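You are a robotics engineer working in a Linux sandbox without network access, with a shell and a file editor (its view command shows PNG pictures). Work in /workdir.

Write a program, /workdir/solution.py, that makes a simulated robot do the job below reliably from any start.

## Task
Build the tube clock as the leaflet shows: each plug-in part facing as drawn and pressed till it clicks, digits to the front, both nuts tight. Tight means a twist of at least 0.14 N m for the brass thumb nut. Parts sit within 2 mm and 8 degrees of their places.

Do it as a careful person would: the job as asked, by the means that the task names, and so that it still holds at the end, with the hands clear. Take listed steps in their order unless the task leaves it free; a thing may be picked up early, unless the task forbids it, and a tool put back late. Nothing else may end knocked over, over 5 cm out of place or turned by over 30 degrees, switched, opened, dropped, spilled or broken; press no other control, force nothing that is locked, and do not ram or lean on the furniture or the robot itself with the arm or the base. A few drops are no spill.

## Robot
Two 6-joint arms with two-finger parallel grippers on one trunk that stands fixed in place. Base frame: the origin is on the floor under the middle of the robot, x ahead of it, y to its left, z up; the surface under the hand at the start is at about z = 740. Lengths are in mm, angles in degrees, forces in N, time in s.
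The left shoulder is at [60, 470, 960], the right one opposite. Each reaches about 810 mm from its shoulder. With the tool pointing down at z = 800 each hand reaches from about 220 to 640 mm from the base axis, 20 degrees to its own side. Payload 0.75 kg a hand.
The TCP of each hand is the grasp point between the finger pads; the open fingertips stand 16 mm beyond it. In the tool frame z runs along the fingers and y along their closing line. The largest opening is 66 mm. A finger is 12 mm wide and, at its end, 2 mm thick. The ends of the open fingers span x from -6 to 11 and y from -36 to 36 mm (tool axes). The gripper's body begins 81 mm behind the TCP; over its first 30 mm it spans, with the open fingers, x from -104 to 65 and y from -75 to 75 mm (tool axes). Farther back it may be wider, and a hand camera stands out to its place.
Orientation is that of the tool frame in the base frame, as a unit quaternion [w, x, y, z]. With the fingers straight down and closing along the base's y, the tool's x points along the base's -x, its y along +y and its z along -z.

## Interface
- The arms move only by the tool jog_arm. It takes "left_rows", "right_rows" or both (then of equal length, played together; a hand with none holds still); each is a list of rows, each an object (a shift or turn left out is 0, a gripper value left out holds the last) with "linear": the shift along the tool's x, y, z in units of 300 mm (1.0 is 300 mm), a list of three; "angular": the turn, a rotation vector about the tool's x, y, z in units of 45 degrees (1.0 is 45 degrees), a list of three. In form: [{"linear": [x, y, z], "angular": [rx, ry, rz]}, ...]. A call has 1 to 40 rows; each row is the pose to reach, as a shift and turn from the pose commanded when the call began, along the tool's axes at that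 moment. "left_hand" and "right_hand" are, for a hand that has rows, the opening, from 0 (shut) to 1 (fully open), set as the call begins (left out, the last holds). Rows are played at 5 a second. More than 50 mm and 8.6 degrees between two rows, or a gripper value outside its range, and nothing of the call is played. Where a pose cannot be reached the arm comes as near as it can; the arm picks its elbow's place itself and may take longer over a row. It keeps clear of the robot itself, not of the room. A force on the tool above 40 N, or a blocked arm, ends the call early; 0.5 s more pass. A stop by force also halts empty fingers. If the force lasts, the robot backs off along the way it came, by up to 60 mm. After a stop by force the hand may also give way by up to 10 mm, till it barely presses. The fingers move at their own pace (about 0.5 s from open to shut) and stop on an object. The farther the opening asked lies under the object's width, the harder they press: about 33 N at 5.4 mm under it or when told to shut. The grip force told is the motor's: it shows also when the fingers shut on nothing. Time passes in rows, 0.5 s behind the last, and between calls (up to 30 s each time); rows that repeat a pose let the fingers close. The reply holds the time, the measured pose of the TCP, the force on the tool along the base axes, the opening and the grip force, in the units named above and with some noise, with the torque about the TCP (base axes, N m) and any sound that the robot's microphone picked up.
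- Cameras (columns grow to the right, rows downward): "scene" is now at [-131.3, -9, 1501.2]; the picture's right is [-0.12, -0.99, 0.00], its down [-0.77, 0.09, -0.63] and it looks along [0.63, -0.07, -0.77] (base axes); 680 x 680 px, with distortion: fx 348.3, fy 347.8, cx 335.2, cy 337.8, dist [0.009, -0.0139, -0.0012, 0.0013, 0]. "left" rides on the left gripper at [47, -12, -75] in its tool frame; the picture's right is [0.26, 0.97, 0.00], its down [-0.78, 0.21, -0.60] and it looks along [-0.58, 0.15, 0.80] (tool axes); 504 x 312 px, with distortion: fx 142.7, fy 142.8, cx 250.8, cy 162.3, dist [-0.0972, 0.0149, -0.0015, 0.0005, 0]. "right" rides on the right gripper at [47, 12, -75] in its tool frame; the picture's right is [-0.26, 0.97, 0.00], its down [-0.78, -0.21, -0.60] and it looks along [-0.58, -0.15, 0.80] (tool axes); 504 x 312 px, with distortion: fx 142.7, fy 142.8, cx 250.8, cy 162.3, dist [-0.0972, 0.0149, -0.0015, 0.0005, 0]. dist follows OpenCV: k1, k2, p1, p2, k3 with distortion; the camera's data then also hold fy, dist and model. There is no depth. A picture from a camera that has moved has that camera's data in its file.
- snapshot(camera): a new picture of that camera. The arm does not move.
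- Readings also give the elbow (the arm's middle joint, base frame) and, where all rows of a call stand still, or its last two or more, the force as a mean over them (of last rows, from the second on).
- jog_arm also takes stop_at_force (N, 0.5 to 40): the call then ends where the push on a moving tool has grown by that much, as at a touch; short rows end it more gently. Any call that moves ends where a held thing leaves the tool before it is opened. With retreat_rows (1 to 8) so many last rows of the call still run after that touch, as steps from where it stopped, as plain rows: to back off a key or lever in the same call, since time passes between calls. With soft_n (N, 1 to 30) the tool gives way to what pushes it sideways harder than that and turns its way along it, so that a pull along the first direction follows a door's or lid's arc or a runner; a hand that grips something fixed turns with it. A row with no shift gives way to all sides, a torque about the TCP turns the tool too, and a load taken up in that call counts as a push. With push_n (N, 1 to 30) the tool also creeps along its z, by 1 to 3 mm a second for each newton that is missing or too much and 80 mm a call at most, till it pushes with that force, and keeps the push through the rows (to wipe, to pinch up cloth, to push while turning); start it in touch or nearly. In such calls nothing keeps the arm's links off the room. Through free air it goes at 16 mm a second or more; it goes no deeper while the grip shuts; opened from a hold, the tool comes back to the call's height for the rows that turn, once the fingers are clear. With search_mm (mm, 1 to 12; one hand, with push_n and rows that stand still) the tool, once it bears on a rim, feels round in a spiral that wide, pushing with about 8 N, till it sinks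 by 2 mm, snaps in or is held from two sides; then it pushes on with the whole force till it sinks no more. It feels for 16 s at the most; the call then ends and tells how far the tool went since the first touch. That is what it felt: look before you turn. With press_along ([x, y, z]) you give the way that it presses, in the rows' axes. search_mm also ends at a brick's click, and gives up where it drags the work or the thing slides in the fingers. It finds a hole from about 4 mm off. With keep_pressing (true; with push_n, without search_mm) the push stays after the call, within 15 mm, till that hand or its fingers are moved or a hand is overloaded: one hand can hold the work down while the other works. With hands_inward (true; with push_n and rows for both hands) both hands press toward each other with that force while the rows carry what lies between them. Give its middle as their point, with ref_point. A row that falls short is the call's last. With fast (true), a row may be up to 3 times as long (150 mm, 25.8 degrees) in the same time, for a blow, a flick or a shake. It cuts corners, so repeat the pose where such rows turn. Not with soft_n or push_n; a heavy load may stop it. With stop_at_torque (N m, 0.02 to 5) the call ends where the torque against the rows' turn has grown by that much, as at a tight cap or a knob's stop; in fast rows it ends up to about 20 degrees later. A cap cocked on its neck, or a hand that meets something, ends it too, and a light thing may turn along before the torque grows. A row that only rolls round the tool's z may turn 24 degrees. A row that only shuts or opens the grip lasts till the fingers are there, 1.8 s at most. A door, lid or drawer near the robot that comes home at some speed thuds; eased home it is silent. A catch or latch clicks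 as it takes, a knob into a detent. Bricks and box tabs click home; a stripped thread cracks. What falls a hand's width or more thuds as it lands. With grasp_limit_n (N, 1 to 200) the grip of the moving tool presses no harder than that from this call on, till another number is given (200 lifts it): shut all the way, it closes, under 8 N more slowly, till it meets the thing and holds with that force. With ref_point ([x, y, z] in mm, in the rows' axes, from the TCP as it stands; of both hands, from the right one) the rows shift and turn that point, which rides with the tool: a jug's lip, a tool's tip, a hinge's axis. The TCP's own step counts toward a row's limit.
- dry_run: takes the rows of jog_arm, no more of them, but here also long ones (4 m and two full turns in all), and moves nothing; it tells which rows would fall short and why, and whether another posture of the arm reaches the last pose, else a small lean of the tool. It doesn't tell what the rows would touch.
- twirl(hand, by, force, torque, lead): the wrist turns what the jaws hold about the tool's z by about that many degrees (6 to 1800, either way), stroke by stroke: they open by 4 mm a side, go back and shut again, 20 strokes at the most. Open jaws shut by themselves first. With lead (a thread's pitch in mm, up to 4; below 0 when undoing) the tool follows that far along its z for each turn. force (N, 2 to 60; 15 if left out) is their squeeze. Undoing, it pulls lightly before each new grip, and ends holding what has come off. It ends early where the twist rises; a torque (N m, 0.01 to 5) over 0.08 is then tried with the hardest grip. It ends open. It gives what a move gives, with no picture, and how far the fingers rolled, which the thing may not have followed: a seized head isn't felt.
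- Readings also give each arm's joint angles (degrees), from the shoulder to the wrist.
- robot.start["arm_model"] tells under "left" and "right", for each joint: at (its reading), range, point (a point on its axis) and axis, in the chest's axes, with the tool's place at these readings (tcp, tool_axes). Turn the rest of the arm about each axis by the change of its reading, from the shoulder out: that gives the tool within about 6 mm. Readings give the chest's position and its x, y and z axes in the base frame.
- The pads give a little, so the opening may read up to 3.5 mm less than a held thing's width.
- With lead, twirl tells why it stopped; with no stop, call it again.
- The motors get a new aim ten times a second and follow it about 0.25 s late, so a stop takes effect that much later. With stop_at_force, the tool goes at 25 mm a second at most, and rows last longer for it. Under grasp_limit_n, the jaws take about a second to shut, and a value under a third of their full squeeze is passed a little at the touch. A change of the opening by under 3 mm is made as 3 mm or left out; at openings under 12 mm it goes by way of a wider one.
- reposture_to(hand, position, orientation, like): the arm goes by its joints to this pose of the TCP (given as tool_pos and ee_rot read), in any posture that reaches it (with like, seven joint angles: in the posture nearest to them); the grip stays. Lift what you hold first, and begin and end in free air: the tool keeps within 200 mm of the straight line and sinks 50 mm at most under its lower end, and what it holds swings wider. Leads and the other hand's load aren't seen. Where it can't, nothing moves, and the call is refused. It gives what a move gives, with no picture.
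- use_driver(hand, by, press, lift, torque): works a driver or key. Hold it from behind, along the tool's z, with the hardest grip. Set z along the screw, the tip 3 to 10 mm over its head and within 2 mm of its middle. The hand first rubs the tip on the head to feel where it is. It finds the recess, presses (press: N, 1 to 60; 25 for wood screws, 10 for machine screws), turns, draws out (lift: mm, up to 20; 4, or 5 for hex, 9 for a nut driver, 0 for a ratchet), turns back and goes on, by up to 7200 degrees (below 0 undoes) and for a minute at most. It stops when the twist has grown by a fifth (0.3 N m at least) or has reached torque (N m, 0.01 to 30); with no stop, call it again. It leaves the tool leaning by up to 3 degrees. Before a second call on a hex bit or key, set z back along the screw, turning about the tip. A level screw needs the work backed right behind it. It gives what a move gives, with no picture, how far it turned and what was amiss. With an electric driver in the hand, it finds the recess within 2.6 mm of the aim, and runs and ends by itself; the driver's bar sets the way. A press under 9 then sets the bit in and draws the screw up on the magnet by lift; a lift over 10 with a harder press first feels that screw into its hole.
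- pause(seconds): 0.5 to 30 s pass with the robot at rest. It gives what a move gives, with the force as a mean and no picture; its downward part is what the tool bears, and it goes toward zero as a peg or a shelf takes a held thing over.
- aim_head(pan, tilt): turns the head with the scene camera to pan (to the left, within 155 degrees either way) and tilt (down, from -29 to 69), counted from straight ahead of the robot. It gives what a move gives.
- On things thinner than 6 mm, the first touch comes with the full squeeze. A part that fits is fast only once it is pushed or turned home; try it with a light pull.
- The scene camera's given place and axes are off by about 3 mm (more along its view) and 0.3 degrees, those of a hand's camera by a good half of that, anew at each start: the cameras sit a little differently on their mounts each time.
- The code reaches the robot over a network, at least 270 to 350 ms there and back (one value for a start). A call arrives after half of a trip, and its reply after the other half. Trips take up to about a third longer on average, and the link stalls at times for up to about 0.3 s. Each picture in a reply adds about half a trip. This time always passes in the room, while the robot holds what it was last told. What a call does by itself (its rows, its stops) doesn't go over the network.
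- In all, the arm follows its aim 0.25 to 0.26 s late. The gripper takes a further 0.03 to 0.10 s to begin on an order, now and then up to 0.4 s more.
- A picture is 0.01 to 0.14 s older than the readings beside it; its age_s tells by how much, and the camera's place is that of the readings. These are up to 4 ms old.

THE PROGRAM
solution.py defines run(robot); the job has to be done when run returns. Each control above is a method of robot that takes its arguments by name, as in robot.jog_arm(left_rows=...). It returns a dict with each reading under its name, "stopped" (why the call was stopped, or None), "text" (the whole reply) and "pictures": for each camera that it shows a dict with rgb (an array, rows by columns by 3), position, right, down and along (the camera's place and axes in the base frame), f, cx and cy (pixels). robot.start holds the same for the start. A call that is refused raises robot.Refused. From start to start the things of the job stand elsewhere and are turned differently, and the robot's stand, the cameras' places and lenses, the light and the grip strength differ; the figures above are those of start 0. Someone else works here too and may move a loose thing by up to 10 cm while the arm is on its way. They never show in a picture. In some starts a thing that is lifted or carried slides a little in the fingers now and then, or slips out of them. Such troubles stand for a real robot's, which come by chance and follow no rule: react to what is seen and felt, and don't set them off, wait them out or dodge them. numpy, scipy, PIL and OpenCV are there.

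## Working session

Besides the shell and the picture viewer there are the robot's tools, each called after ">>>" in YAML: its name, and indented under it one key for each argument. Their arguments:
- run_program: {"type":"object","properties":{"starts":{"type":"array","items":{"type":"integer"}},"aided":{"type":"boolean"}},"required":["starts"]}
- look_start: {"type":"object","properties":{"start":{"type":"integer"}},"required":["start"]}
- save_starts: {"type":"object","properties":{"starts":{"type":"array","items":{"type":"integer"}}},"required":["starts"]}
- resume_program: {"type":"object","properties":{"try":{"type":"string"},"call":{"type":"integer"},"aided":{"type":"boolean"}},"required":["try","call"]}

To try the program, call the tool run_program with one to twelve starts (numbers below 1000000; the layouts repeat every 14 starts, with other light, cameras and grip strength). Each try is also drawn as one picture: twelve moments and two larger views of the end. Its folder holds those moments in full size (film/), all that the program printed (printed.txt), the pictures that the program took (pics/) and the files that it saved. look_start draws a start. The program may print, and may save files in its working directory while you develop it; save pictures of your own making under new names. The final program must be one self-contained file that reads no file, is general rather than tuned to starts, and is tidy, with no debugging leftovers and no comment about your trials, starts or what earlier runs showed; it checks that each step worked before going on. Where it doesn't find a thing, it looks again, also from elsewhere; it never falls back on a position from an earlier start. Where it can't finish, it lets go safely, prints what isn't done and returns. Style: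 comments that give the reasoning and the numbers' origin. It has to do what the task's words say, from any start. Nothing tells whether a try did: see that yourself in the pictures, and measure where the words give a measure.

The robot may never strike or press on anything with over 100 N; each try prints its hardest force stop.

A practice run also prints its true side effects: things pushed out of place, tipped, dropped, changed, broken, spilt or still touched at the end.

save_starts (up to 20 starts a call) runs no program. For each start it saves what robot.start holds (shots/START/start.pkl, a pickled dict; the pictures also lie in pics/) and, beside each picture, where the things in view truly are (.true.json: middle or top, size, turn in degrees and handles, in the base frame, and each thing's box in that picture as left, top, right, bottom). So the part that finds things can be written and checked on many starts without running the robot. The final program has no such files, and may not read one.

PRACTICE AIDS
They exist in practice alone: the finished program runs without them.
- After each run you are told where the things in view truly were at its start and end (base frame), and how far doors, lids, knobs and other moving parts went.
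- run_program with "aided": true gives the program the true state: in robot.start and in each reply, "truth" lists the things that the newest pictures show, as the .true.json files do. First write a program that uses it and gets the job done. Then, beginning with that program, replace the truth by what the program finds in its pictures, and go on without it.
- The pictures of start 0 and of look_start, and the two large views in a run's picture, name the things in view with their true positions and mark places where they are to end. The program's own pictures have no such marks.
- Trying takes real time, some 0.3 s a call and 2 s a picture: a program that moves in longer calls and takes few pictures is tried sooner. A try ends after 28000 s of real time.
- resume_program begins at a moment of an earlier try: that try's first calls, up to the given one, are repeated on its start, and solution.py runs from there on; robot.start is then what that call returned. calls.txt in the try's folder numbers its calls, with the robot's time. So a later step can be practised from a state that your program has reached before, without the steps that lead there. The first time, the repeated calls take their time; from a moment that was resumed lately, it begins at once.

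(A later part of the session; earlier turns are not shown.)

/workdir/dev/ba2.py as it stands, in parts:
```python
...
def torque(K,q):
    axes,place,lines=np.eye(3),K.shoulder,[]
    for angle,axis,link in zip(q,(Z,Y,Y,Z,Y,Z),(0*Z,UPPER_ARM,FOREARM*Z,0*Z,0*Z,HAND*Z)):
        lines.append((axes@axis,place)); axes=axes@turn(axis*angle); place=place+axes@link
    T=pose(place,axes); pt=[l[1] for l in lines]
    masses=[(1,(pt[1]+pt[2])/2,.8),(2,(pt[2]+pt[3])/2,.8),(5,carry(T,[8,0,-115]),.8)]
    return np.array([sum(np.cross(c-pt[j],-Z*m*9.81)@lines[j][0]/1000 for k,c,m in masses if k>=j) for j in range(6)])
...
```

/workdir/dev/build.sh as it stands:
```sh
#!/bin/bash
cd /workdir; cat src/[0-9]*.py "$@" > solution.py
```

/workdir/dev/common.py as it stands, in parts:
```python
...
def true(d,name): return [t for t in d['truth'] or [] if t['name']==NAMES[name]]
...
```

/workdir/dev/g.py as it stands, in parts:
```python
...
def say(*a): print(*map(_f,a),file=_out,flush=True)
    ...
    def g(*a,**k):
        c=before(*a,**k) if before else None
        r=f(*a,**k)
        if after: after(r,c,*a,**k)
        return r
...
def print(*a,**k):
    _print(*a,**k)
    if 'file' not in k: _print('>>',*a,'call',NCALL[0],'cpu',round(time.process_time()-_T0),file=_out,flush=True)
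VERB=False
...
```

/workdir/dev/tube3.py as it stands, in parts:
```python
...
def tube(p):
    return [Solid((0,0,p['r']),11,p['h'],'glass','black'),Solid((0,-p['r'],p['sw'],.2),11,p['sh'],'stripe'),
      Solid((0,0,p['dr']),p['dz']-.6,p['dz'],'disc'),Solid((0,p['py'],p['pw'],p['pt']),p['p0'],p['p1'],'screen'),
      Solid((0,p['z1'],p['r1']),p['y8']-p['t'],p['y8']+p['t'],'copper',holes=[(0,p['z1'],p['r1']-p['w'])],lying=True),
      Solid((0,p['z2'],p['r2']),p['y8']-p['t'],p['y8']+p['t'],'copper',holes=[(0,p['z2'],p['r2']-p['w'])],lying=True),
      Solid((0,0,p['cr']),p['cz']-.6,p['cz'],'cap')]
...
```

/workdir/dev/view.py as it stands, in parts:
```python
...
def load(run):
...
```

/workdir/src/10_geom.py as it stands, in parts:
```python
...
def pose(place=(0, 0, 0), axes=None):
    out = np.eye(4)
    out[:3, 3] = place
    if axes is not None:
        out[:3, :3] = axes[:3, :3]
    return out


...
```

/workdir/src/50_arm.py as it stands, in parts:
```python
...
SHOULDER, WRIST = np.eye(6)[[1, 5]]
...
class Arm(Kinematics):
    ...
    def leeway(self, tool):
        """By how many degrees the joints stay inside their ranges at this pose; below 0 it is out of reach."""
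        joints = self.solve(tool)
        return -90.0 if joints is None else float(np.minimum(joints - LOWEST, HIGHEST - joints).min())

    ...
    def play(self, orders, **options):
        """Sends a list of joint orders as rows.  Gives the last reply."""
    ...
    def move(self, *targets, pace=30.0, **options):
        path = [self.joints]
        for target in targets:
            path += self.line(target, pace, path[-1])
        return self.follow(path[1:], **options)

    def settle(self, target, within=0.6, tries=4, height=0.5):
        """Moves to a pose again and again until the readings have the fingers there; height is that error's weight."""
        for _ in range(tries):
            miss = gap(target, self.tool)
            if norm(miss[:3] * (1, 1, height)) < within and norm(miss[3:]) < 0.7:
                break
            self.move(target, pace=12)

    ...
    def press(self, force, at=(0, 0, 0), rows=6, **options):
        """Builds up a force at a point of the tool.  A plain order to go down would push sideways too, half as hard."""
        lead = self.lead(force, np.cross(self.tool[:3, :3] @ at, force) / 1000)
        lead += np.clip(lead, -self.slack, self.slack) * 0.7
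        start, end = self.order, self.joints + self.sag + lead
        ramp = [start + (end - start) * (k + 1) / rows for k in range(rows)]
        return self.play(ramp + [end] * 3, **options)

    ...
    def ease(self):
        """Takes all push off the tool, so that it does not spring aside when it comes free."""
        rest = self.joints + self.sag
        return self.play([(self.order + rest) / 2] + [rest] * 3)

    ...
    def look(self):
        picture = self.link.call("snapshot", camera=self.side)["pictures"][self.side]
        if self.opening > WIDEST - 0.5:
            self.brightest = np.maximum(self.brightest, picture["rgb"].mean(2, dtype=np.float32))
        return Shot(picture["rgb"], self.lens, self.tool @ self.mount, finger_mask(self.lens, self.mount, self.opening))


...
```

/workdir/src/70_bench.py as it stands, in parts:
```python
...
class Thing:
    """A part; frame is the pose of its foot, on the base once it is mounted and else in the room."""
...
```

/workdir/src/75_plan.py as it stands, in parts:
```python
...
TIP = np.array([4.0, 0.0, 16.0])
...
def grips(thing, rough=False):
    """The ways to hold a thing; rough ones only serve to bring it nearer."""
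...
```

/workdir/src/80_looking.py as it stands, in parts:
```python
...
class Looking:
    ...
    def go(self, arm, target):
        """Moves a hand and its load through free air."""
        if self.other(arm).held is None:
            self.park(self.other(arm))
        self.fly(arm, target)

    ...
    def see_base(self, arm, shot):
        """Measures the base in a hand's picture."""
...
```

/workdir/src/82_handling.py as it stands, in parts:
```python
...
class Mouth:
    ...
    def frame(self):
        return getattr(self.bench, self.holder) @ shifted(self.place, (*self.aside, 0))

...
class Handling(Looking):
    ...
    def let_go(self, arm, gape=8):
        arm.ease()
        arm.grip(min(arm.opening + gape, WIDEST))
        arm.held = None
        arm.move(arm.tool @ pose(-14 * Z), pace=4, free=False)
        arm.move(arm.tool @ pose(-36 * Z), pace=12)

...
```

```bash
cd /workdir && f(){ awk "/$2/{p=1} p" runs/043_start$1/out.txt | grep -v "^ line" | cut -c1-${4:-260} | head -$3; }; echo "### 19"; f 19 "== place_base" 14; f 19 "== nut" 70; echo "### 20"; f 20 "survey" 32;  f 20 "== buzzer" 14
```

```text
### 19
== place_base call 18
  plan base [383.9 -21.3] -128.36 right lean -0 roll -0 w 19 to [300.0 -20.0] leeway 13.29 23.58
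   loose #8 base 0.91 spot 0.00 moved [0.0 -0.4 -0.1] err [2.9 1.3 0.0] -0.4
   loose #9 base 0.88 spot 0.00 moved [0.1 0.4 0.1] err [3.0 1.7 0.0] -0.4
   gripped #10 0.84 moved [-0.3 0.0 -0.0 -0.1] tip 19.02 err [3.2 1.9 0.0] -0.2
  took base open 17.1 grip 33.1 call 31
   held #11 0.85 moved [-0.1 -0.2 -0.1 0.5 -0.4 0.3] err [2.4 1.9 -0.3] -0.6 tilt 1
   call 33 stopped in row 9 (right hand): the held thing left the tool; the 
>> Trouble: the base is no longer in the hand. call 33 cpu 29
== recover call 33 last shot #11 last scores 0.88 0.84 0.85
survey #12 base err [2.2 1.9 0.0] 0.1 plat [3.3 2.0 0.0] 0.2|slee [2.6 0.2 0.0]|slee [3.1 -0.5 0.0]|buzz [2.7 0.3 0.0]|nut [4.4 0.6 0.0]|nut [5.6 -1.3 0.0]|chip [1.4 0.8 -0.0] -1.0|blue [4.6 -1.0 -0.5] -8.0|red  [1.5 -0.3 -0.0] 1.0 rack 
== place_base call 37
  plan base [338.2 -26.1] -102.87 right lean -0 roll -0 w 19 to [300.0 -20.0] leeway 20.69 23.58
   loose #13 base 0.92 spot 0.00 moved [0.3 0.2 -0.1] err [2.5 2.1 0.0] -0.0
== nut call 371
  plan nut [518.1 -304.8] 0.0 right lean -0 roll -0 w 21.0 to [308.6 -117.6] leeway 24.57 37.4
   loose #71 nut 0.95 spot 0.69 moved [-2.3 0.1 -0.0] err [3.7 0.3 0.0]
   loose #72 nut 0.90 spot 0.71 moved [0.4 0.3 -0.0] err [4.1 0.6 0.0]
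   table right 1.61 err [3.4 0.4 1.6]
   gripped #73 0.86 moved [-1.0 -0.2 -0.0 -0.0] tip 2.38 err [3.8 -0.1 1.6] tilt 1
  took nut open 18.9 grip 32.9 call 387
   call 388 stopped in row 5 (right hand): the held thing left the tool; the 
>> Trouble: the nut is no longer in the hand. call 388 cpu 125
== recover call 388 last shot #73 last scores 0.90 0.86
survey #74 base err [4.3 1.7 0.0] -0.1 nut [7.3 -1.7 0.0]|nut [1.4 -0.0 0.0] tilt 180 rack 
== nut call 392
  plan nut [454.4 -218.0] 0.0 right lean -0 roll -0 w 21.0 to [309.1 -117.3] leeway 27.37 37.31
   loose #75 nut 0.68 spot 0.55 moved [1.8 -0.0 0.0] err [3.2 -0.0 0.0] tilt 180
>> Trouble: the nut is not where it was. call 397 cpu 149
== recover call 397 last shot #76 last scores 0.51
survey #77 base err [4.3 1.7 0.0] -0.1 nut [7.3 -1.7 0.0]|nut [232.6 236.2 0.0] rack 
== nut call 401
  plan nut [561.3 -212.7] 0.0 right lean 5 roll 0 w 21.0 to [309.1 -117.3] leeway 13.69 37.5
   loose #78 nut 0.95 spot 0.71 moved [-3.3 2.0 -0.0] err [4.0 0.3 0.0]
   loose #79 nut 0.91 spot 0.71 moved [0.5 -0.3 0.0] err [4.5 0.0 0.0]
   table right 1.55 err [3.8 -0.2 1.6]
   gripped #80 0.94 moved [0.1 -0.1 -0.0 -0.0] tip 2.84 err [3.5 0.1 0.6]
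  took nut open 19.2 grip 33.0 call 421
   held #81 0.84 err [3.1 1.1 -0.5] tilt 1
   held #82 0.87 err [3.8 0.8 -0.4] tilt 1
  land [0.0 0.0] 1 calls depth 1.28 at [0.6 -0.3]
  land [0.0 0.0] 7 calls depth 1.31 at [-0.0 0.2]
   held #83 0.86 err [3.7 1.5 -0.4]
  land [0.8 0.0] 1 calls depth 0.82 at [-0.9 -0.2]
  land [-0.8 0.0] 6 calls depth 2.19 at [0.1 -0.6]
  lower 4.7 depth 5.41 F [-1.4 -0.5 4.6]
   held #84 0.81 err [3.4 0.8 -0.0]
  lower 4.7 depth 5.79 F [-1.4 -0.5 4.6]
>> nut: in place call 450 cpu 172
   base #90 0.77 0.97 moved [-2.1 -2.7 -0.5 -0.3] err [3.9 1.4 -0.7] 0.1
   call 528 stopped in row 11 (right hand): the torque grew by the amount as 
  down 81 calls [(740.0, 80.0), (779.0, -27.0)]
== nut call 531
  plan nut [786.6 25.2] 0.0 none
  plan nut [786.6 25.2] 0.0 none
>> Trouble: the nut is out of reach. call 531 cpu 185
== recover call 531 last shot #92 last scores 0.79 0.77 0.81 0.79
survey #93 base err [4.1 0.8 0.0] -0.2  rack 
== nut call 535
== hunt nut 535
hunt found #95 ['[331.1 462.9 -0.0] tilt 180']
  plan nut [784.1 244.9] 0.0 none
  plan nut [784.1 244.9] 0.0 none
>> Trouble: the nut is out of reach. call 539 cpu 188
== recover call 539 last shot #95 last scores 0.81 0.79 0.86 0.74
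survey #96 base err [4.1 0.8 0.0] -0.3  rack 
== nut call 540
== hunt nut 540
hunt found #98 ['[27.6 -351.3 0.0] tilt 180']
  plan nut [480.6 -569.3] 0.0 right lean 10 roll 0 w 21.0 to [308.0 66.5] leeway 24.03 14.65
>> Trouble: the nut is not where it was. call 547 cpu 199
== recover call 547 last shot #99 last scores 0.17
survey #100 base err [4.1 0.8 0.0] -0.3  rack 
== nut call 551
== hunt nut 551
hunt found #109 ['[330.7 342.0 0.0] tilt 180']
  plan nut [783.7 124.0] 0.0 none
  plan nut [783.7 124.0] 0.0 none
>> Trouble: the nut is out of reach. call 579 cpu 206
== recover call 579 last shot #109 last scores 0.17 0.85 0.75
survey #110 base err [4.2 0.9 0.0] -0.2 nut [-19.3 -329.8 0.0] tilt 180 rack 
== nut call 583
  plan nut [433.7 -547.8] 0.0 right lean 10 roll 0 w 21.0 to [308.0 66.7] leeway 17.77 14.62
>> Trouble: the nut is not where it was. call 586 cpu 221
### 20
survey #0 base err [-2.3 5.9 0.0] -0.1 plat [-3.1 6.3 0.0] -0.0|slee [-1.3 6.5 0.0]|slee [-2.3 7.9 0.0]|buzz [-2.7 7.6 0.0]|nut [-2.3 5.5 0.0]|red  [-4.2 6.2 -0.0] 4.0|nut [-4.1 7.7 0.0]|chip [-3.6 6.0 0.0] -5.0|blue [-1.7 5.6 -0.5] 13.0 rack 
learn left 7 blur 0.65 mount [-0.6 0.1 3.3] off [0.9 -0.4 0.8 -2.0 -0.1 -5.0] stand [-0.6 1.7 0.0] err [-0.9 2.0 0.0] 0.1
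== place_base call 18
  plan chip [350.8 23.1] 72.0 left lean -0 roll -0 w 36 to [415.0 75.0] leeway 15.84 16.15
   loose #8 chip 0.93 0.62 0.53 0.13 spot 0.76 moved [0.7 -0.2 5.1] err [-1.5 1.9 0.0] 0.1
   loose #9 chip 0.85 0.15 0.41 0.16 spot 0.78 moved [-0.4 -0.3 0.1] err [-1.9 1.7 0.0] 0.2
   table left -0.51 err [-1.7 1.7 -0.5] 0.2
   gripped #10 0.89 moved [-0.5 0.2 -0.0 0.4] tip 2.24 err [-1.2 1.6 -0.5] -0.2
  took chip open 35.2 grip 30.8 call 37
  plan base [512.1 71.0] -95.94 left lean -0 roll -0 w 19 to [300.0 -20.0] leeway 0.81 16.13
   loose #11 base 0.94 spot 0.00 moved [-0.4 0.8 0.1] err [-1.3 2.8 0.0] 0.1
   loose #12 base 0.87 spot 0.00 moved [-0.0 -0.2 -0.1] err [-1.3 2.6 0.0] 0.0
   gripped #13 0.86 moved [0.2 -0.0 0.0 0.4] tip 19.87 err [-1.3 2.7 -0.0] -0.4
  took base open 17.1 grip 30.6 call 64
   held #14 0.88 moved [0.1 0.0 0.1 0.0 0.1 -0.1] err [-1.1 2.5 -1.2] -0.2 tilt 2
   call 66 stopped in row 11 (left hand): the held thing left the tool; the 
>> Trouble: the base is no longer in the hand. call 66 cpu 33
== recover call 66 last shot #14 last scores 0.87 0.86 0.88
survey #15 base err [-0.8 2.3 0.0] -0.5 plat [-1.7 2.4 0.0] 0.0|slee [0.1 2.5 0.0]|slee [-0.9 3.9 0.0]|nut [-0.8 1.6 0.0]|red  [-2.7 2.3 0.0] 4.0|buzz [-1.2 3.7 0.0]|nut [-2.6 3.7 0.0]|blue [-0.3 1.7 -0.5] 13.0|chip [355.0 54.6 0.0] 12.0 rack 
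learn left 10 blur 0.65 mount [-0.6 0.1 3.4] off [1.0 -0.4 0.8 -2.1 -0.1 -4.7] stand [-0.6 1.6 0.0] err [-1.2 2.4 0.0] -0.4
learn right 7 blur 0.8 mount [1.8 -1.3 -0.5] off [-0.3 -0.2 0.5 1.1 -0.5 -0.7] stand [0.3 0.3 0.0] err [-1.5 2.2 0.0] -0.3
== chip call 93
  plan chip [771.3 126.4] 72.0 none
  plan chip [771.3 126.4] 72.0 none
>> Trouble: the chip is out of reach. call 93 cpu 68
== recover call 93 last shot #25 last scores 0.94 0.94 0.96 0.96
survey #26 base err [-1.5 2.1 0.0] -0.5 plat [-2.4 2.2 0.0] -0.0|slee [-0.5 2.3 0.0]|slee [-1.5 3.7 0.0]|nut [-1.5 1.4 0.0]|red  [-3.4 2.1 0.0] 4.0|buzz [-1.9 3.5 0.0]|nut [-3.3 3.5 0.0]|blue [-1.0 1.5 -0.5] 13.0|chip [-2.5 1.6 0.0] -6.0 rack 
== chip call 97
  plan chip [414.5 73.6] 54.0 left lean -0 roll -0 w 16 to [361.0 56.0] leeway 16.88 21.81
   loose #27 chip 0.91 0.26 0.17 0.32 spot 0.42 moved [1.8 0.2 5.8] err [-0.8 1.8 0.0] -0.2
   loose #28 chip 0.86 0.35 0.56 0.09 spot 0.80 moved [-0.2 -0.3 0.6] err [-0.9 1.5 0.0] 0.4
   table left -0.13 err [-0.9 1.5 -0.1] 0.4
== buzzer call 256
  plan buzzer [388.1 -36.5] 0.0 none
  plan buzzer [388.1 -36.5] 0.0 none
>> Trouble: the buzzer is out of reach. call 256 cpu 100
== recover call 256 last shot #46 last scores 0.87 0.85 0.85 0.83
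survey #47 base err [-0.8 1.9 0.0] -0.6 plat [-2.4 2.2 0.0] -0.0|slee [-0.5 2.3 0.0]|slee [-1.5 3.7 0.0]|nut [-1.5 1.4 0.0]|nut [-3.3 3.5 0.0] rack 
== buzzer call 260
== hunt buzzer 260
hunt found #49 ['[162.2 -477.2 0.0]']
  plan buzzer [552.2 -517.2] 0.0 right lean -0 roll -0 w 12 to [360.5 -70.3] leeway 23.61 24.76
>> Trouble: the buzzer is not where it was. call 267 cpu 105
== recover call 267 last shot #50 last scores 0.61
survey #51 base err [-0.7 1.8 0.0] -0.7 plat [-2.3 2.2 0.0] 0.0|slee [-3.0 2.4 0.0]|slee [-1.1 3.6 -0.0]|nut [-1.0 1.2 0.0]|nut [-2.7 3.3 0.0] rack 
== buzzer call 271
```

```bash
cd /workdir && f(){ awk "/$2/{p=1} p" runs/043_start$1/out.txt | grep -v "^ line" | grep -v "^survey" | awk "/$3/{print;exit} {print}"| cut -c1-170 ; }; echo "### 15"; f 15 "== blue" "blue module: in"; echo "### 18"; f 18 "== blue" "blue module: in";  echo "### 23"; f 23 "== buzzer" "buzzer: in"
```

```text
### 15
== blue module call 205
  plan blue module [733.2 -295.0] 60.0 none
  plan blue module [733.2 -295.0] 60.0 right lean 45 roll -0 w 20 to [515.0 -275.0] leeway 0.94 21.46
   loose #39 blue module 0.92 0.76 0.75 0.75 spot 0.92 moved [4.1 3.6 6.3] err [-0.8 1.7 -0.5] -0.7
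   loose #40 blue module 0.78 0.65 0.59 0.67 spot 0.90 moved [1.9 -0.6 -1.3] err [1.1 1.0 -0.5] -1.9
   table right 0.85 err [-0.4 1.5 0.3] -1.9
   gripped #41 0.6 moved [1.3 -0.2 -1.2 -0.8] tip 3.44 err [1.7 0.9 -0.7] -13.9
  took blue module open 19.2 grip 33.1 call 223
  plan blue module [517.2 -273.7] 30.0 right lean 10 roll -0 w 18 to [317.7 -58.1] leeway 28.43 14.0
   loose #42 blue module 0.96 0.87 0.89 0.86 spot 0.68 moved [-2.0 3.0 12.3] err [-1.8 1.3 -0.5] -1.7
  plan blue module [515.2 -270.7] 42.34 right lean 10 roll -0 w 18 to [317.7 -58.1] leeway 28.28 14.0
   loose #43 blue module 0.96 0.84 0.86 0.84 spot 0.76 moved [0.3 -0.2 0.6] err [-1.5 1.1 -0.5] -1.0
   loose #44 blue module 0.95 0.84 0.84 0.84 spot 0.76 moved [-0.1 0.0 0.5] err [-1.5 1.1 -0.5] -0.6
   table right 0.1 err [-1.6 1.1 -0.4] -0.6
   gripped #45 0.89 moved [-1.0 -0.3 0.2 -0.3] tip 3.25 err [-0.3 1.2 -0.9] -0.3
  took blue module open 17.1 grip 33.1 call 250
   held #46 0.51 err [-2.1 0.2 -2.5] -0.3
   held #47 0.58 err [-1.9 -0.3 -1.5] 0.7
  land [0.0 0.0] 1 calls depth 1.45 at [1.2 -0.1]
  land [0.0 0.0] 5 calls depth 1.88 at [0.5 0.3]
   press 4.0 F [1.8 3.7 3.2] moved [-0.1 0.1 -0.2] z 18.9
   press 10.0 F [-0.1 -1.7 12.3] moved [0.2 0.1 -0.3] z 18.6
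   press 8.0 F [-0.4 -1.6 7.4] moved [-0.3 0.4 -1.1] None
   press 15.0 F [0.5 -0.7 18.9] moved [0.1 -0.0 -0.2] None
   press 21.0 F [-0.4 -1.6 23.7] moved [0.1 -0.1 -0.1] None
   press 27.0 F [0.2 -2.1 29.7] moved [-0.0 -0.1 -0.1] None
   press 33.0 F [0.8 -1.2 37.0] moved [0.1 -0.1 -0.1] None
>> Trouble: the blue module does not click home. call 281 cpu 84
== recover call 281 last shot #48 last scores 0.91 0.58 0.89 0.90
== blue module call 285
  plan blue module [318.3 -58.2] -90.17 left lean 10 roll -0 w 18 to [318.3 -58.2] leeway 13.73 13.63
   loose #50 blue module 0.86 0.78 spot 0.00 moved [-0.6 0.5 -1.5] err [-2.0 1.2 -0.2] -1.7
   loose #51 blue module 0.88 0.63 spot 0.00 moved [0.7 1.2 0.6] err [-1.5 1.9 0.4] -1.0
   gripped #52 0.48 moved [0.0 0.0 0.0 0.0] tip 3.46 err [-1.6 1.9 0.4] 0.0 tilt 1
  took blue module open 17.1 grip 33.2 call 305
   held #53 0.75 err [-2.2 1.9 0.5] -0.1 tilt 6
   held #54 0.7 err [-1.6 2.3 0.2] 0.2 tilt 6
  land [0.0 0.0] 3 calls depth -1.47 at [0.8 0.8]
  land [0.0 0.0] 4 calls depth 2.29 at [0.0 0.2]
   press 4.0 F [-1.7 1.8 3.8] moved [-0.0 -0.0 -0.5] z 18.3
   press 10.0 F [1.5 -3.4 12.4] moved [-0.1 0.1 -0.6] z 17.7
   press 8.0 F [0.7 -0.8 10.2] moved [0.2 1.0 -0.8] None
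   press 15.0 F [2.6 -5.4 19.0] moved [0.0 -0.4 -0.4] None
   HEARD snap 333
   press 21.0 F [-1.3 0.2 23.0] moved [-0.2 0.2 -0.7] None
>> blue module: in place call 335 cpu 94
### 18
== blue module call 174
  plan blue module [490.2 -165.6] 60.0 right lean 10 roll -0 w 18 to [316.5 -55.7] leeway 23.78 18.13
   loose #35 blue module 0.97 0.82 0.82 0.62 spot 0.78 moved [0.6 1.4 7.1] err [1.8 0.8 -0.5] -0.9
   loose #36 blue module 0.97 0.89 0.88 0.85 spot 0.81 moved [0.2 0.4 0.4] err [1.9 1.1 -0.5] -0.5
   table right 0.25 err [1.9 1.0 -0.3] -0.5
   gripped #37 0.96 moved [-0.1 0.2 0.0 0.0] tip 3.36 err [1.4 1.3 -0.3] -0.5
  took blue module open 17.2 grip 28.5 call 186
   held #38 0.7 err [1.7 1.0 -0.1] 0.3
   held #39 0.71 err [1.4 0.1 -0.4] 0.4
  land [0.0 0.0] 1 calls depth 1.53 at [0.8 -1.1]
  land [0.0 0.0] 8 calls depth -0.07 at [-0.3 1.0]
   press 4.0 F [-0.7 0.2 4.1] moved [0.0 0.0 -0.2] z 20.8
  land [0.0 0.0] 5 calls depth 0.26 at [-0.3 0.8]
   press 4.0 F [-0.5 -0.1 5.4] moved [-0.0 0.1 0.0] z 20.7
   held #40 0.69 err [2.0 1.8 1.3] 0.2
  land [0.6 0.0] 7 calls depth 0.22 at [-0.4 -0.2]
   press 4.0 F [0.7 -0.4 1.9] moved [0.1 0.2 -0.2] z 20.6
  land [-0.6 0.0] 6 calls depth 0.4 at [-0.4 0.4]
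   press 4.0 F [0.8 2.8 5.4] moved [-0.1 -0.1 0.0] z 20.6
   held #41 0.69 err [1.9 1.4 1.4] 0.6
  land [0.0 0.6] 4 calls depth 0.35 at [-0.7 -0.2]
   press 4.0 F [-0.9 -1.0 4.7] moved [0.0 0.0 0.0] z 20.7
  land [0.0 -0.6] 3 calls depth 0.26 at [0.1 0.7]
   press 4.0 F [-2.3 -2.2 2.5] moved [0.0 0.0 0.0] z 20.8
   held #42 0.71 err [1.7 2.2 1.2] -0.2
  land [0.0 0.0] 2 calls depth 0.1 at [-0.6 0.5]
   press 4.0 F [-1.2 -2.7 2.5] moved [-0.1 0.1 -0.1] z 20.8
  land [1.1 0.0] 4 calls depth 0.52 at [0.5 0.3]
   press 4.0 F [1.3 2.6 7.2] moved [0.0 0.0 0.0] z 20.5
   held #43 0.68 err [1.5 1.6 1.4] -0.3
  land [-1.1 0.0] 2 calls depth 0.18 at [0.1 -0.1]
   press 4.0 F [-1.1 -2.1 5.2] moved [0.1 0.1 0.0] z 20.8
  land [0.6 0.6] 7 calls depth 0.42 at [-0.1 -0.1]
   press 4.0 F [1.7 1.2 4.9] moved [0.0 -0.1 -0.0] z 20.6
   held #44 0.68 err [1.7 1.8 1.1] 0.3
  land [-0.6 -0.6] 2 calls depth 0.27 at [-0.2 0.2]
   press 4.0 F [1.4 3.0 3.7] moved [0.1 0.0 -0.1] z 20.6
  land [0.6 -0.6] 3 calls depth 0.26 at [-0.4 -0.4]
   press 4.0 F [0.1 0.9 4.1] moved [0.1 0.1 -0.1] z 20.7
   held #45 0.67 err [1.8 1.9 1.2] 0.4
  land [-0.6 0.6] 3 calls depth 0.52 at [-0.3 -0.3]
   press 4.0 F [1.5 2.9 5.4] moved [-0.0 0.0 -0.0] z 20.5
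  land [0.0 0.0] 4 calls depth 0.12 at [-0.7 -0.1]
   press 4.0 F [1.2 3.3 4.0] moved [0.1 0.0 -0.2] z 20.7
>> Trouble: the blue module does not go into its place. call 285 cpu 78
== recover call 285 last shot #45 last scores 0.68 0.88 0.67 0.88
== blue module call 300
  plan blue module [489.4 -223.2] 30.0 right lean 10 roll -0 w 18 to [317.9 -61.8] leeway 29.05 18.09
   loose #48 blue module 0.95 0.76 0.77 0.59 spot 0.71 moved [2.5 -0.8 -0.9] err [1.9 1.0 -0.5] -0.9
   loose #49 blue module 0.96 0.81 0.84 0.76 spot 0.69 moved [-0.0 -0.4 0.4] err [1.9 0.5 -0.5] -0.5
   table right -0.01 err [1.9 0.6 -0.5] -0.5
   gripped #50 0.93 moved [-0.8 0.3 0.1 0.4] tip 4.25 err [2.5 1.1 -0.5] 0.1
  took blue module open 17.2 grip 28.1 call 314
   held #51 0.71 moved [0.4 0.0 1.8 -0.1 1.3 0.0] err [1.2 1.1 -0.6] 0.7 tilt 1
   held #52 0.67 moved [-0.0 -0.1 -0.1 0.0 -0.2 0.0] err [2.0 0.2 0.1] 0.7 tilt 2
  land [0.0 0.0] 2 calls depth -0.38 at [-0.3 1.1]
  land [0.0 0.0] 5 calls depth 1.88 at [0.4 -0.3]
   press 4.0 F [1.3 1.6 3.4] moved [0.0 -0.2 -0.2] z 18.9
   press 10.0 F [0.2 0.3 13.8] moved [0.1 0.3 -0.6] z 18.4
   press 8.0 F [-0.4 -1.1 11.0] moved [-0.2 0.0 -0.5] None
   press 15.0 F [1.6 1.5 19.7] moved [0.1 -0.1 -0.0] None
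   press 21.0 F [-0.5 -0.8 24.5] moved [-0.0 -0.3 -0.1] None
   HEARD snap 342
   press 27.0 F [0.1 0.0 28.6] moved [0.2 -0.1 -0.9] None
>> blue module: in place call 344 cpu 90
### 23
== buzzer call 249
  plan buzzer [520.8 -118.8] 0.0 right lean 10 roll -0 w 12 to [316.6 -89.4] leeway 14.41 30.57
   loose #45 buzzer 0.99 spot 0.90 moved [-3.5 -1.3 0.0] err [0.4 1.9 -0.0]
   loose #46 buzzer 0.98 spot 0.81 moved [-0.2 -0.1 0.0] err [0.2 1.8 -0.0]
   table right 0.83 err [-0.2 1.5 0.8]
   gripped #47 0.96 moved [-1.9 0.2 0.3 0.0] tip 4.98 err [0.2 1.7 0.8]
  took buzzer open 10.4 grip 33.2 call 277
   held #48 0.9 err [0.5 1.8 0.8]
   held #49 0.93 err [-0.1 2.0 0.3]
  land [0.0 0.0] 1 calls depth -0.31 at [-0.5 0.0]
  land [0.0 0.0] 15 calls depth 1.55 at [-0.5 0.5]
   press 4.0 F [2.2 2.2 3.5] moved [-0.3 -0.2 -0.4] z 19.0
   press 10.0 F [0.7 0.0 13.0] moved [-0.2 -0.1 -0.1] z 19.0
   press 8.0 F [-0.8 -1.0 9.0] moved [-0.8 -0.9 -1.2] None
   press 15.0 F [0.5 -0.3 19.4] moved [0.1 -0.3 -0.0] None
   press 21.0 F [0.9 1.8 26.5] moved [0.0 -0.0 -0.1] None
   press 27.0 F [3.8 2.8 30.6] moved [0.0 -0.0 -0.1] None
   call 315 stopped in row 9 (right hand): the force on the tool passed its  
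   press 33.0 F [0.0 0.2 6.2] moved [0.2 -0.0 0.5] None
>> Trouble: the buzzer does not click home. call 317 cpu 79
== recover call 317 last shot #50 last scores 0.93 0.93 0.92 0.89
== buzzer call 321
  plan buzzer [316.8 -88.0] 15.11 right lean -0 roll -0 w 12 to [316.8 -88.0] leeway 31.14 31.03
   loose #52 buzzer 0.74 0.99 spot 0.00 moved [-0.3 -0.6 -0.3] err [0.4 1.5 -0.0]
   loose #53 buzzer 0.67 0.99 spot 0.00 moved [-0.1 -0.4 0.0] err [0.3 1.2 -0.1]
   gripped #54 0.96 moved [-0.6 -0.1 -0.0 0.0] tip 4.53 err [0.5 1.8 -0.1]
  took buzzer open 10.4 grip 32.8 call 332
   held #55 0.87 err [1.0 2.3 -0.4] tilt 2
   held #56 0.91 moved [-0.6 0.4 -0.5 -0.1 -1.9 0.0] err [-0.8 1.9 0.4] tilt 2
  land [0.0 0.0] 2 calls depth 2.27 at [0.1 0.6]
  land [0.0 0.0] 8 calls depth 0.08 at [0.8 -0.2]
   press 4.0 F [-0.2 -1.9 3.2] moved [0.1 -0.0 0.0] z 20.9
  land [0.0 0.0] 7 calls depth 0.15 at [0.5 0.0]
   press 4.0 F [0.7 1.4 4.6] moved [-0.0 -0.0 -0.1] z 20.8
   held #57 0.91 err [0.2 1.5 2.6] tilt 1
  land [0.6 0.0] 3 calls depth -1.95 at [1.3 1.1]
   press 4.0 F [1.8 1.7 6.6] moved [0.1 0.0 -0.1] z 22.8
  land [-0.6 0.0] 3 calls depth -2.02 at [1.0 1.4]
   press 4.0 F [0.5 2.2 6.3] moved [-0.0 0.0 -0.1] z 22.9
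   held #58 0.93 err [-0.4 2.0 2.4]
  land [0.0 0.6] 6 calls depth -1.76 at [1.7 0.3]
   press 4.0 F [1.3 1.7 6.7] moved [0.1 -0.0 -0.1] z 22.7
  land [0.0 -0.6] 4 calls depth -1.73 at [1.3 0.2]
   press 4.0 F [1.4 1.6 5.9] moved [0.0 -0.1 0.0] z 22.7
   held #59 0.92 err [-0.3 0.7 2.2]
  land [0.0 0.0] 1 calls depth -1.86 at [1.0 0.8]
   press 4.0 F [1.5 1.5 6.9] moved [-0.0 -0.1 0.0] z 22.9
  land [1.1 0.0] 4 calls depth 0.12 at [0.9 1.1]
   press 4.0 F [0.9 1.5 3.8] moved [-0.0 0.0 -0.0] z 20.9
   held #60 0.89 err [0.5 1.9 2.2] tilt 1
  land [-1.1 0.0] 7 calls depth -1.79 at [1.0 0.6]
   press 4.0 F [1.4 3.2 5.1] moved [-0.0 -0.1 0.0] z 22.8
  land [0.6 0.6] 5 calls depth 0.11 at [0.5 0.2]
   press 4.0 F [0.2 0.6 5.6] moved [0.0 0.0 0.0] z 20.9
   held #61 0.88 err [0.1 0.8 2.5] tilt 1
  land [-0.6 -0.6] 3 calls depth -1.68 at [0.5 0.7]
   press 4.0 F [1.2 0.3 5.5] moved [0.0 0.0 -0.0] z 22.7
  land [0.6 -0.6] 6 calls depth -0.31 at [0.6 0.7]
   press 4.0 F [0.1 0.3 1.4] moved [-0.1 0.2 -0.1] z 21.2
   held #62 0.88 err [0.5 0.9 2.1] tilt 1
  land [-0.6 0.6] 4 calls depth -1.87 at [1.3 0.8]
   press 4.0 F [-0.4 -0.9 4.1] moved [-0.0 -0.1 0.0] z 22.9
  land [0.0 0.0] 4 calls depth -1.89 at [1.1 0.9]
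   press 4.0 F [-1.1 -1.2 5.3] moved [0.0 -0.0 0.0] z 22.9
>> Trouble: the buzzer does not go into its place. call 433 cpu 89
== recover call 433 last shot #62 last scores 0.88 0.87 0.88 0.87
== buzzer call 448
  plan buzzer [418.8 -121.5] 0.0 right lean -0 roll -0 w 12 to [320.5 -84.3] leeway 22.71 30.26
   loose #65 buzzer 0.98 spot 0.95 moved [-2.2 -2.1 -0.0] err [0.6 2.4 -0.0]
   loose #66 buzzer 0.98 spot 0.89 moved [-0.0 -0.1 0.0] err [0.6 2.3 -0.0]
   table right 0.02 err [0.6 2.3 0.0]
   gripped #67 0.97 moved [-0.5 0.1 0.0 0.0] tip 4.17 err [1.0 2.6 0.0]
  took buzzer open 10.4 grip 32.8 call 462
   held #68 0.9 err [0.5 1.8 0.4]
   held #69 0.92 err [0.4 2.0 -0.4]
  land [0.0 0.0] 4 calls depth 0.23 at [0.5 -0.3]
  land [0.0 0.0] 6 calls depth 0.89 at [0.1 -0.5]
   press 4.0 F [1.9 2.6 2.0] moved [0.2 -0.2 -0.7] z 19.4
   press 10.0 F [1.5 2.5 10.9] moved [-0.1 -0.0 -0.3] z 19.1
   press 8.0 F [0.0 0.6 10.7] moved [-0.3 0.1 -0.1] None
   HEARD snap 492
   press 15.0 F [1.0 0.6 15.2] moved [-0.4 -0.4 -1.2] None
>> buzzer: in place call 494 cpu 97
```

```bash
cd /workdir && f(){ awk "/$2/{p=1} p" runs/043_start$1/out.txt | grep -v "^ line" | grep -v "^survey" | awk "/$3/{print;exit} {print}"| cut -c1-170 ; }; echo "### 24"; f 24 "== buzzer" "buzzer: in"; for s in 15 23; do echo "### $s"; f $s "== tube" "built" | grep -E "face|plan|gripped|held|in place|press"| cut -c1-120; done
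```

```text
### 24
== buzzer call 210
  plan buzzer [417.4 74.7] 0.0 left lean 15 roll -0 w 12 to [313.2 -93.4] leeway 25.49 10.89
>> Trouble: the buzzer is not where it was. call 214 cpu 77
== recover call 214 last shot #41 last scores 0.00
== buzzer call 218
  plan buzzer [480.1 17.8] 0.0 left lean 15 roll 0 w 12 to [313.4 -93.2] leeway 9.55 10.95
   loose #43 buzzer 0.98 spot 0.95 moved [-3.1 1.5 0.0] err [2.0 4.3 0.0]
   loose #44 buzzer 0.98 spot 0.92 moved [0.2 0.2 -0.0] err [2.2 4.5 0.0]
   table left -0.02 err [2.2 4.5 -0.0]
   gripped #45 0.89 moved [-0.4 0.1 0.1 0.0] tip 4.91 err [2.4 5.1 -1.0]
  took buzzer open 10.8 grip 22.1 call 234
   held #46 0.93 err [3.9 3.6 -1.1]
   held #47 0.79 err [3.1 2.9 -0.6]
  land [0.0 0.0] 4 calls depth 1.02 at [1.8 0.2]
  land [0.0 0.0] 9 calls depth 1.59 at [1.0 0.1]
   press 4.0 F [-0.4 1.3 3.0] moved [-0.3 0.4 -0.3] z 19.1
   press 10.0 F [2.0 -3.0 12.9] moved [-0.1 -0.1 -0.4] z 18.7
   press 8.0 F [-0.4 -1.1 12.5] moved [-0.1 2.9 -3.5] None
   press 15.0 F [2.0 -5.2 19.3] moved [-0.4 0.5 -0.2] None
   press 21.0 F [3.8 -5.6 27.7] moved [-0.1 -0.1 -0.1] None
   press 27.0 F [0.5 -4.1 29.5] moved [-0.1 0.0 -0.2] None
   call 271 stopped in row 8 (left hand): the force on the tool passed its l 
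   press 33.0 F [-1.7 2.6 4.5] moved [-0.3 0.3 0.9] None
>> Trouble: the buzzer does not click home. call 273 cpu 85
== recover call 273 last shot #48 last scores 0.81 0.79 0.80 0.84
== buzzer call 277
  plan buzzer [314.3 -94.7] -30.2 right lean -0 roll -0 w 12 to [314.3 -94.7] leeway 32.28 32.16
   loose #50 buzzer 0.75 0.99 spot 0.00 moved [0.1 -0.8 -0.0] err [3.4 2.6 0.1]
   loose #51 buzzer 0.72 0.98 spot 0.00 moved [-0.0 -0.2 0.1] err [3.2 2.4 -0.1]
   gripped #52 0.87 moved [-0.4 -0.1 -0.0 -0.0] tip 4.37 err [3.4 2.8 -0.1]
  took buzzer open 10.8 grip 21.8 call 292
   held #53 0.9 moved [-0.3 0.0 -1.1 -0.0 -0.6 0.0] err [2.2 2.9 0.8] tilt 1
   held #54 0.92 moved [-0.1 0.1 -0.0 -0.0 -0.3 -0.0] err [2.6 2.2 1.0] tilt 1
  land [0.0 0.0] 2 calls depth -0.36 at [-0.1 0.3]
  land [0.0 0.0] 5 calls depth 0.05 at [-0.2 -0.4]
   press 4.0 F [2.6 3.3 5.4] moved [0.0 0.0 -0.1] z 20.9
  land [0.0 0.0] 5 calls depth 1.96 at [-0.1 -0.4]
   press 4.0 F [1.5 2.1 1.3] moved [-0.1 0.0 -0.2] z 18.8
   press 10.0 F [1.6 1.8 12.1] moved [0.0 -0.1 -0.2] z 18.6
   press 8.0 F [-1.0 -0.4 11.4] moved [-0.6 -0.2 -0.0] None
   HEARD snap 324
   press 15.0 F [3.0 1.9 18.4] moved [-0.0 0.0 -0.9] None
>> buzzer: in place call 326 cpu 91
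### 15
  face #119 3 views 0.9 err [-2.7 1.2 0.4] -1.2
  plan tube [409.3 139.2] -71.18 left lean -0 roll -0 w 19.0 to [283.9 -27.5] leeway 31.15 20.0
   gripped #122 0.85 moved [-0.1 0.4 -0.0 -0.0] tip 45.12 err [-2.4 2.1 0.4] -1.2 tilt 1
   held #123 0.74 err [-1.9 1.2 -0.2] -1.8 tilt 1
   held #124 0.69 err [-2.0 1.4 -0.3] -1.2 tilt 1
   press 8.0 F [1.1 -3.5 10.5] moved [-0.1 0.3 -0.6] z 19.3
   press 16.0 F [-0.5 -0.6 17.3] moved [-0.0 -0.0 -1.2] z 18.2
>> tube: in place call 862 cpu 182
  face #128 3 views 0.89 err [-2.9 1.2 0.6] -0.4
  plan tube [419.1 94.2] -92.42 left lean -0 roll -0 w 19.0 to [287.9 -1.3] leeway 24.39 24.76
   gripped #131 0.79 moved [-0.1 -0.6 -0.0 -0.0] tip 45.98 err [-2.8 1.3 0.6] -0.4 tilt 1
   held #132 0.68 err [-2.2 0.9 -0.3] -0.4 tilt 1
   held #133 0.41 err [-1.9 1.0 0.2] -0.2 tilt 1
   press 8.0 F [-0.7 0.5 7.0] moved [-0.3 0.4 -2.3] z 19.4
   press 16.0 F [1.0 -1.8 16.7] moved [-0.1 -0.1 -1.2] z 18.2
>> tube: in place call 902 cpu 189
  face #137 3 views 0.92 err [-2.9 1.5 0.6] -1.1
  plan tube [429.1 49.5] -54.07 left lean -0 roll -0 w 19.0 to [291.8 33.6] leeway 15.57 30.24
   gripped #140 0.78 moved [0.2 0.5 0.0 0.0] tip 47.2 err [-1.9 1.3 0.6] -1.1 tilt 1
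   held #141 0.7 err [-2.4 1.7 0.8] -1.4 tilt 1
   held #142 0.61 err [-1.9 1.3 0.4] -1.2 tilt 1
   press 8.0 F [0.9 -2.2 8.6] moved [0.1 0.2 -2.0] z 19.6
   press 16.0 F [1.8 -4.5 17.6] moved [0.3 0.0 -1.2] z 18.3
>> tube: in place call 943 cpu 195
  face #146 3 views 0.92 err [-2.7 1.5 0.5] -0.6
  plan tube [460.3 150.5] -83.65 left lean -0 roll -0 w 19.0 to [294.5 59.5] leeway 25.78 33.88
   gripped #149 0.84 moved [-0.1 0.2 -0.0 0.0] tip 45.8 err [-2.3 1.3 0.5] -0.6 tilt 1
   held #150 0.69 err [-1.9 1.1 0.3] -0.4 tilt 1
   held #151 0.57 err [-2.1 1.3 0.1] -0.3
   press 8.0 F [0.9 -1.1 6.9] moved [-0.5 0.2 -3.5] z 19.4
   press 16.0 F [1.7 -2.7 17.4] moved [0.4 0.5 -1.4] z 18.0
>> tube: in place call 984 cpu 200
  face #155 3 views 0.92 err [-2.9 1.6 0.2] -1.6
  plan tube [470.1 105.6] -67.6 left lean -0 roll -0 w 19.0 to [280.4 -60.8] leeway 18.16 12.2
   gripped #158 0.81 moved [-1.1 0.5 -0.0 0.0] tip 44.47 err [-1.8 1.4 -0.3] -1.6 tilt 1
   held #159 0.69 err [-1.6 1.2 -1.0] -1.4 tilt 2
   held #160 0.65 err [-1.8 0.4 -0.6] -1.4 tilt 1
   press 8.0 F [-1.2 2.1 5.2] moved [-0.4 1.6 -4.3] z 17.4
   press 16.0 F [-0.3 -1.1 17.1] moved [-0.1 0.2 -1.4] z 16.0
>> tube: in place call 1025 cpu 209
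  face #164 3 views 0.91 err [-1.5 1.6 0.7] -0.1
  plan tube [480.5 60.6] -106.06 left lean 10 roll 0 w 19.0 to [278.6 -87.4] leeway 14.46 14.88
   gripped #167 0.79 moved [-0.3 -0.5 0.0 -0.0] tip 46.61 err [-2.2 1.6 0.8] -0.1 tilt 1
   held #168 0.78 err [-1.4 0.9 0.4] -0.2 tilt 1
   held #169 0.71 err [-1.6 1.9 0.6] -0.1
   press 8.0 F [-1.7 0.5 8.2] moved [-0.5 0.2 -1.7] z 18.4
   press 16.0 F [2.0 -5.7 18.9] moved [0.1 0.0 -0.9] z 17.5
>> tube: in place call 1069 cpu 217
### 23
  face #132 3 views 0.92 err [-2.0 2.3 -0.4] 0.6
  plan tube [398.0 262.3] -76.44 left lean -0 roll -0 w 19.0 to [299.6 65.8] leeway 40.79 34.57
   gripped #135 0.75 moved [0.3 -0.2 -0.0 0.0] tip 45.11 err [-1.6 2.6 -0.4] 0.6
   held #136 0.61 err [0.4 2.2 -0.4] 0.2
   held #137 0.75 err [-0.1 2.1 -0.4] 0.0 tilt 1
   press 8.0 F [-0.8 0.3 5.4] moved [-1.7 1.3 -4.4] z 19.1
   press 16.0 F [2.1 -4.9 16.7] moved [0.1 0.2 -1.3] z 17.9
>> tube: in place call 996 cpu 192
  face #141 3 views 0.91 err [-2.1 2.2 -0.5] 1.8
  plan tube [401.9 216.2] -97.23 left lean -0 roll -0 w 19.0 to [297.8 40.2] leeway 39.84 31.0
   gripped #144 0.77 moved [0.0 0.5 -0.0 0.0] tip 45.47 err [-1.3 2.4 -0.4] 1.8
   held #145 0.84 err [0.5 2.6 -0.4] 1.5
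   held #146 0.78 err [0.8 2.5 -0.9] 0.9
   press 8.0 F [0.3 0.4 7.4] moved [-0.5 0.5 -1.9] z 18.5
   press 16.0 F [2.5 -4.9 18.8] moved [0.3 -0.1 -1.2] z 17.3
>> tube: in place call 1038 cpu 198
  face #150 3 views 0.91 err [-0.8 2.6 -0.1] -0.8
  plan tube [407.2 170.6] -59.79 left lean -0 roll -0 w 19.0 to [291.2 -20.3] leeway 34.96 21.04
   gripped #153 0.76 moved [-0.3 0.5 -0.0 0.0] tip 45.03 err [-0.8 3.1 -0.6] -0.8 tilt 1
   held #154 0.82 err [1.0 2.4 -0.7] -12.2 tilt 1
   held #155 0.78 err [0.5 3.0 -0.1] -12.4 tilt 1
   press 8.0 F [1.7 -5.0 6.4] moved [-1.3 0.8 -4.0] z 19.6
   press 16.0 F [0.6 -2.2 16.6] moved [-0.0 0.3 -1.3] z 18.3
>> tube: in place call 1082 cpu 206
  face #160 4 views 0.93 err [-1.9 3.0 -0.5] 1.4
  plan tube [449.1 267.0] -88.58 left lean -0 roll -0 w 19.0 to [294.0 6.3] leeway 37.89 25.81
   gripped #163 0.84 moved [0.0 -0.1 -0.0 -0.0] tip 44.64 err [-0.9 3.1 -0.5] 1.4
   held #164 0.81 err [0.9 1.8 0.1] 1.2
   held #165 0.6 err [0.5 2.1 -0.3] 0.8
   press 8.0 F [2.0 -3.5 11.4] moved [0.1 0.1 -1.0] z 18.9
   press 16.0 F [1.9 -4.1 19.2] moved [0.1 -0.0 -1.0] z 17.9
>> tube: in place call 1127 cpu 214
  face #169 3 views 0.93 err [-1.1 2.2 -0.4] -0.2
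  plan tube [453.9 221.2] -72.18 left lean -0 roll -0 w 19.0 to [286.9 -54.4] leeway 33.71 13.47
   gripped #172 0.84 moved [0.3 0.0 0.0 0.0] tip 45.09 err [-1.0 3.3 -0.5] -0.2
   held #173 0.72 err [1.2 2.4 -1.6] -0.4
   held #174 0.5 err [1.0 2.6 -0.4] -0.0
   press 8.0 F [2.0 -5.5 5.9] moved [-1.0 1.6 -7.7] z 23.8
   press 8.0 F [2.8 -5.6 7.4] moved [-0.5 0.6 -3.7] z 19.0
   press 16.0 F [1.8 -5.8 17.4] moved [0.1 0.1 -1.2] z 17.7
>> tube: in place call 1174 cpu 226
  face #178 3 views 0.92 err [-0.7 2.6 0.1] 0.7
  plan tube [459.3 175.6] -111.3 left lean 5 roll 0 w 19.0 to [284.1 -80.4] leeway 30.35 11.47
   gripped #181 0.8 moved [0.0 0.2 -0.0 0.0] tip 44.4 err [-0.2 3.1 0.1] 0.7 tilt 1
   held #182 0.82 err [1.1 2.3 -0.1] 0.9 tilt 1
   held #183 0.75 err [0.8 2.9 -0.0] 0.9
   press 8.0 F [2.2 -4.7 8.7] moved [-1.2 1.5 -5.1] z 18.9
   press 16.0 F [3.1 -4.9 15.7] moved [-0.0 0.1 -1.4] z 17.5
>> tube: in place call 1223 cpu 236
```

```bash
cd /workdir && cat > dev/x.py <<'E'
RESUME=('043_start23',1082); VERB=False
def tubes_(): return [(t['centre'][1],t['foot_top_z'][0],t['yaw'],t.get('tilt')) for t in TRUTH['last'] if 'digit tube' in t['name'] and t['centre'][0]<350], [t['yaw'] for t in TRUTH['last'] if 'clock base' in t['name']]
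def main(job):
    b=job.bench; tube=b.mounted[-1]; arm=job.arms[0]
    grip=[g for g in grips(Thing(tube.kind,b.base@tube.frame)) if abs(g.tool[2,2])>.999 and abs(g.tool[1,1])>.99]
    grip=max(grip,key=lambda g:arm.leeway(b.base@tube.frame@g.tool))
    arm.grip(27)
    job.go(arm,b.base@tube.frame@grip.tool@pose(-35*Z)); job.see_base(arm,arm.look()); say(tubes_())
    tool=b.base@tube.frame@grip.tool
    arm.move(tool,pace=4,free=False); arm.settle(tool,.8,3); arm.grip(0); arm.look(); say('gripped',arm.opening,tubes_(),arm.torque)
    for i in range(5):
        arm.play([arm.order+3*WRIST]*5); t=arm.torque[2]; arm.look(); say('twist',arm.joints[5],t,tubes_())
    arm.ease(); arm.grip(27); arm.look(); say('open',tubes_()); arm.settle(tool,.8,3); arm.grip(0)
    for F in (3,6,9,12,16,20):
        z=arm.tool[2,3]; arm.press(F*Z,TIP); f=arm.force; arm.look(); say('pull',F,f,arm.tool[2,3]-z,tubes_())
    job.let_go(arm); arm.look(); say(tubes_())
E
dev/build.sh dev/g.py dev/x.py; cd dev; python - <<'E'
from common import *
S=load('043_start15')
for i in range(155,len(S)):
    d=S[i]; print(i,d['tag'],d['call'],[(t['centre'][:2],t['foot_top_z'][0],t['yaw']) for t in true(d,'tube') if t['centre'][1]<-45])
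E
```

```text
155 face_tube 994 []
156 see_loose 998 []
157 see_loose 1000 []
158 see_gripped 1005 []
159 see_both 1010 [([280.0, -58.0], 795.0, -95.0)]
160 see_both 1012 [([284.0, -64.0], 791.0, -95.0)]
161 see_both 1017 [([283.0, -62.0], 774.0, -95.0)]
162 face_tube 1029 [([283.0, -63.0], 758.0, -78.0)]
163 face_tube 1032 [([283.0, -63.0], 758.0, -78.0)]
164 face_tube 1034 [([283.0, -63.0], 758.0, -78.0)]
165 see_loose 1037 [([283.0, -63.0], 758.0, -78.0)]
166 see_loose 1039 [([283.0, -63.0], 758.0, -78.0)]
167 see_gripped 1045 [([283.0, -63.0], 758.0, -78.0)]
168 see_both 1050 [([283.0, -63.0], 758.0, -78.0), ([280.0, -87.0], 805.0, -96.0)]
169 see_both 1052 [([283.0, -63.0], 758.0, -78.0), ([281.0, -88.0], 787.0, -96.0)]
170 see_both 1061 [([283.0, -63.0], 758.0, -78.0), ([281.0, -89.0], 773.0, -96.0)]
```

>>> resume_program:
  try: "043_start23"
  call: 1082
  aided: true

```text
start 23: the program ran to its end; ended at 2606 s after 42 calls; force stops 1, the hardest at 40 N; side effects: none; picture: runs/044_start23/film.png
truly, at the start (base frame, mm): clock base middle [319.0, -158.0, 764.0], turned -97.0 degrees; gold cover plate middle [591.0, 47.0, 753.0], turned -91.0 degrees; black sleeve middle [444.0, -260.0, 749.0], turned -166.0 degrees; black sleeve middle [409.0, -56.0, 749.0], turned -157.0 degrees; controller chip middle [451.0, 43.0, 744.0], turned 75.0 degrees; red power module middle [472.0, -114.0, 748.0], turned -15.0 degrees; blue timer module middle [653.0, -415.0, 746.0], turned 104.0 degrees; brass thumb nut middle [563.0, -254.0, 746.0], turned -18.0 degrees; brass thumb nut middle [659.0, -135.0, 746.0], turned -87.0 degrees; digit tube middle [400.0, 260.0, 778.0], turned -77.0 degrees; digit tube middle [404.0, 214.0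, 778.0], turned -99.0 degrees; digit tube middle [408.0, 168.0, 778.0], turned -60.0 degrees; digit tube middle [451.0, 265.0, 778.0], turned -90.0 degrees; digit tube middle [456.0, 219.0, 778.0], turned -73.0 degrees; digit tube middle [460.0, 173.0, 778.0], turned -113.0 degrees; tube rack middle [430.0, 216.0, 748.0], turned -85.0 degrees
truly, at the end (base frame, mm): clock base middle [314.0, -40.0, 764.0], turned -100.0 degrees; gold cover plate middle [314.0, -40.0, 778.0], turned -100.0 degrees; black sleeve middle [302.0, -137.0, 767.0], turned -135.0 degrees; brass thumb nut middle [302.0, -137.0, 786.0], turned -20.0 degrees; brass thumb nut middle [335.0, 55.0, 786.0], turned -61.0 degrees; digit tube middle [313.0, 35.0, 791.0], turned -100.0 degrees; digit tube middle [309.0, 9.0, 791.0], turned -101.0 degrees; digit tube middle [299.0, -51.0, 791.0], turned -101.0 degrees; digit tube middle [451.0, 264.0, 778.0], turned -90.0 degrees; digit tube middle [455.0, 219.0, 778.0], turned -72.0 degrees; digit tube middle [460.0, 173.0, 778.0], turned -112.0 degrees; key switch middle [483.0, -451.0, 748.0], turned -81.0 degrees; key switch middle [483.0, -503.0, 748.0], turned -97.0 degrees; key switch middle [483.0, -555.0, 748.0], turned -86.0 degrees; key switch middle [545.0, -451.0, 748.0], turned -100.0 degrees; tube rack middle [429.0, 216.0, 748.0], turned -85.0 degrees
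```

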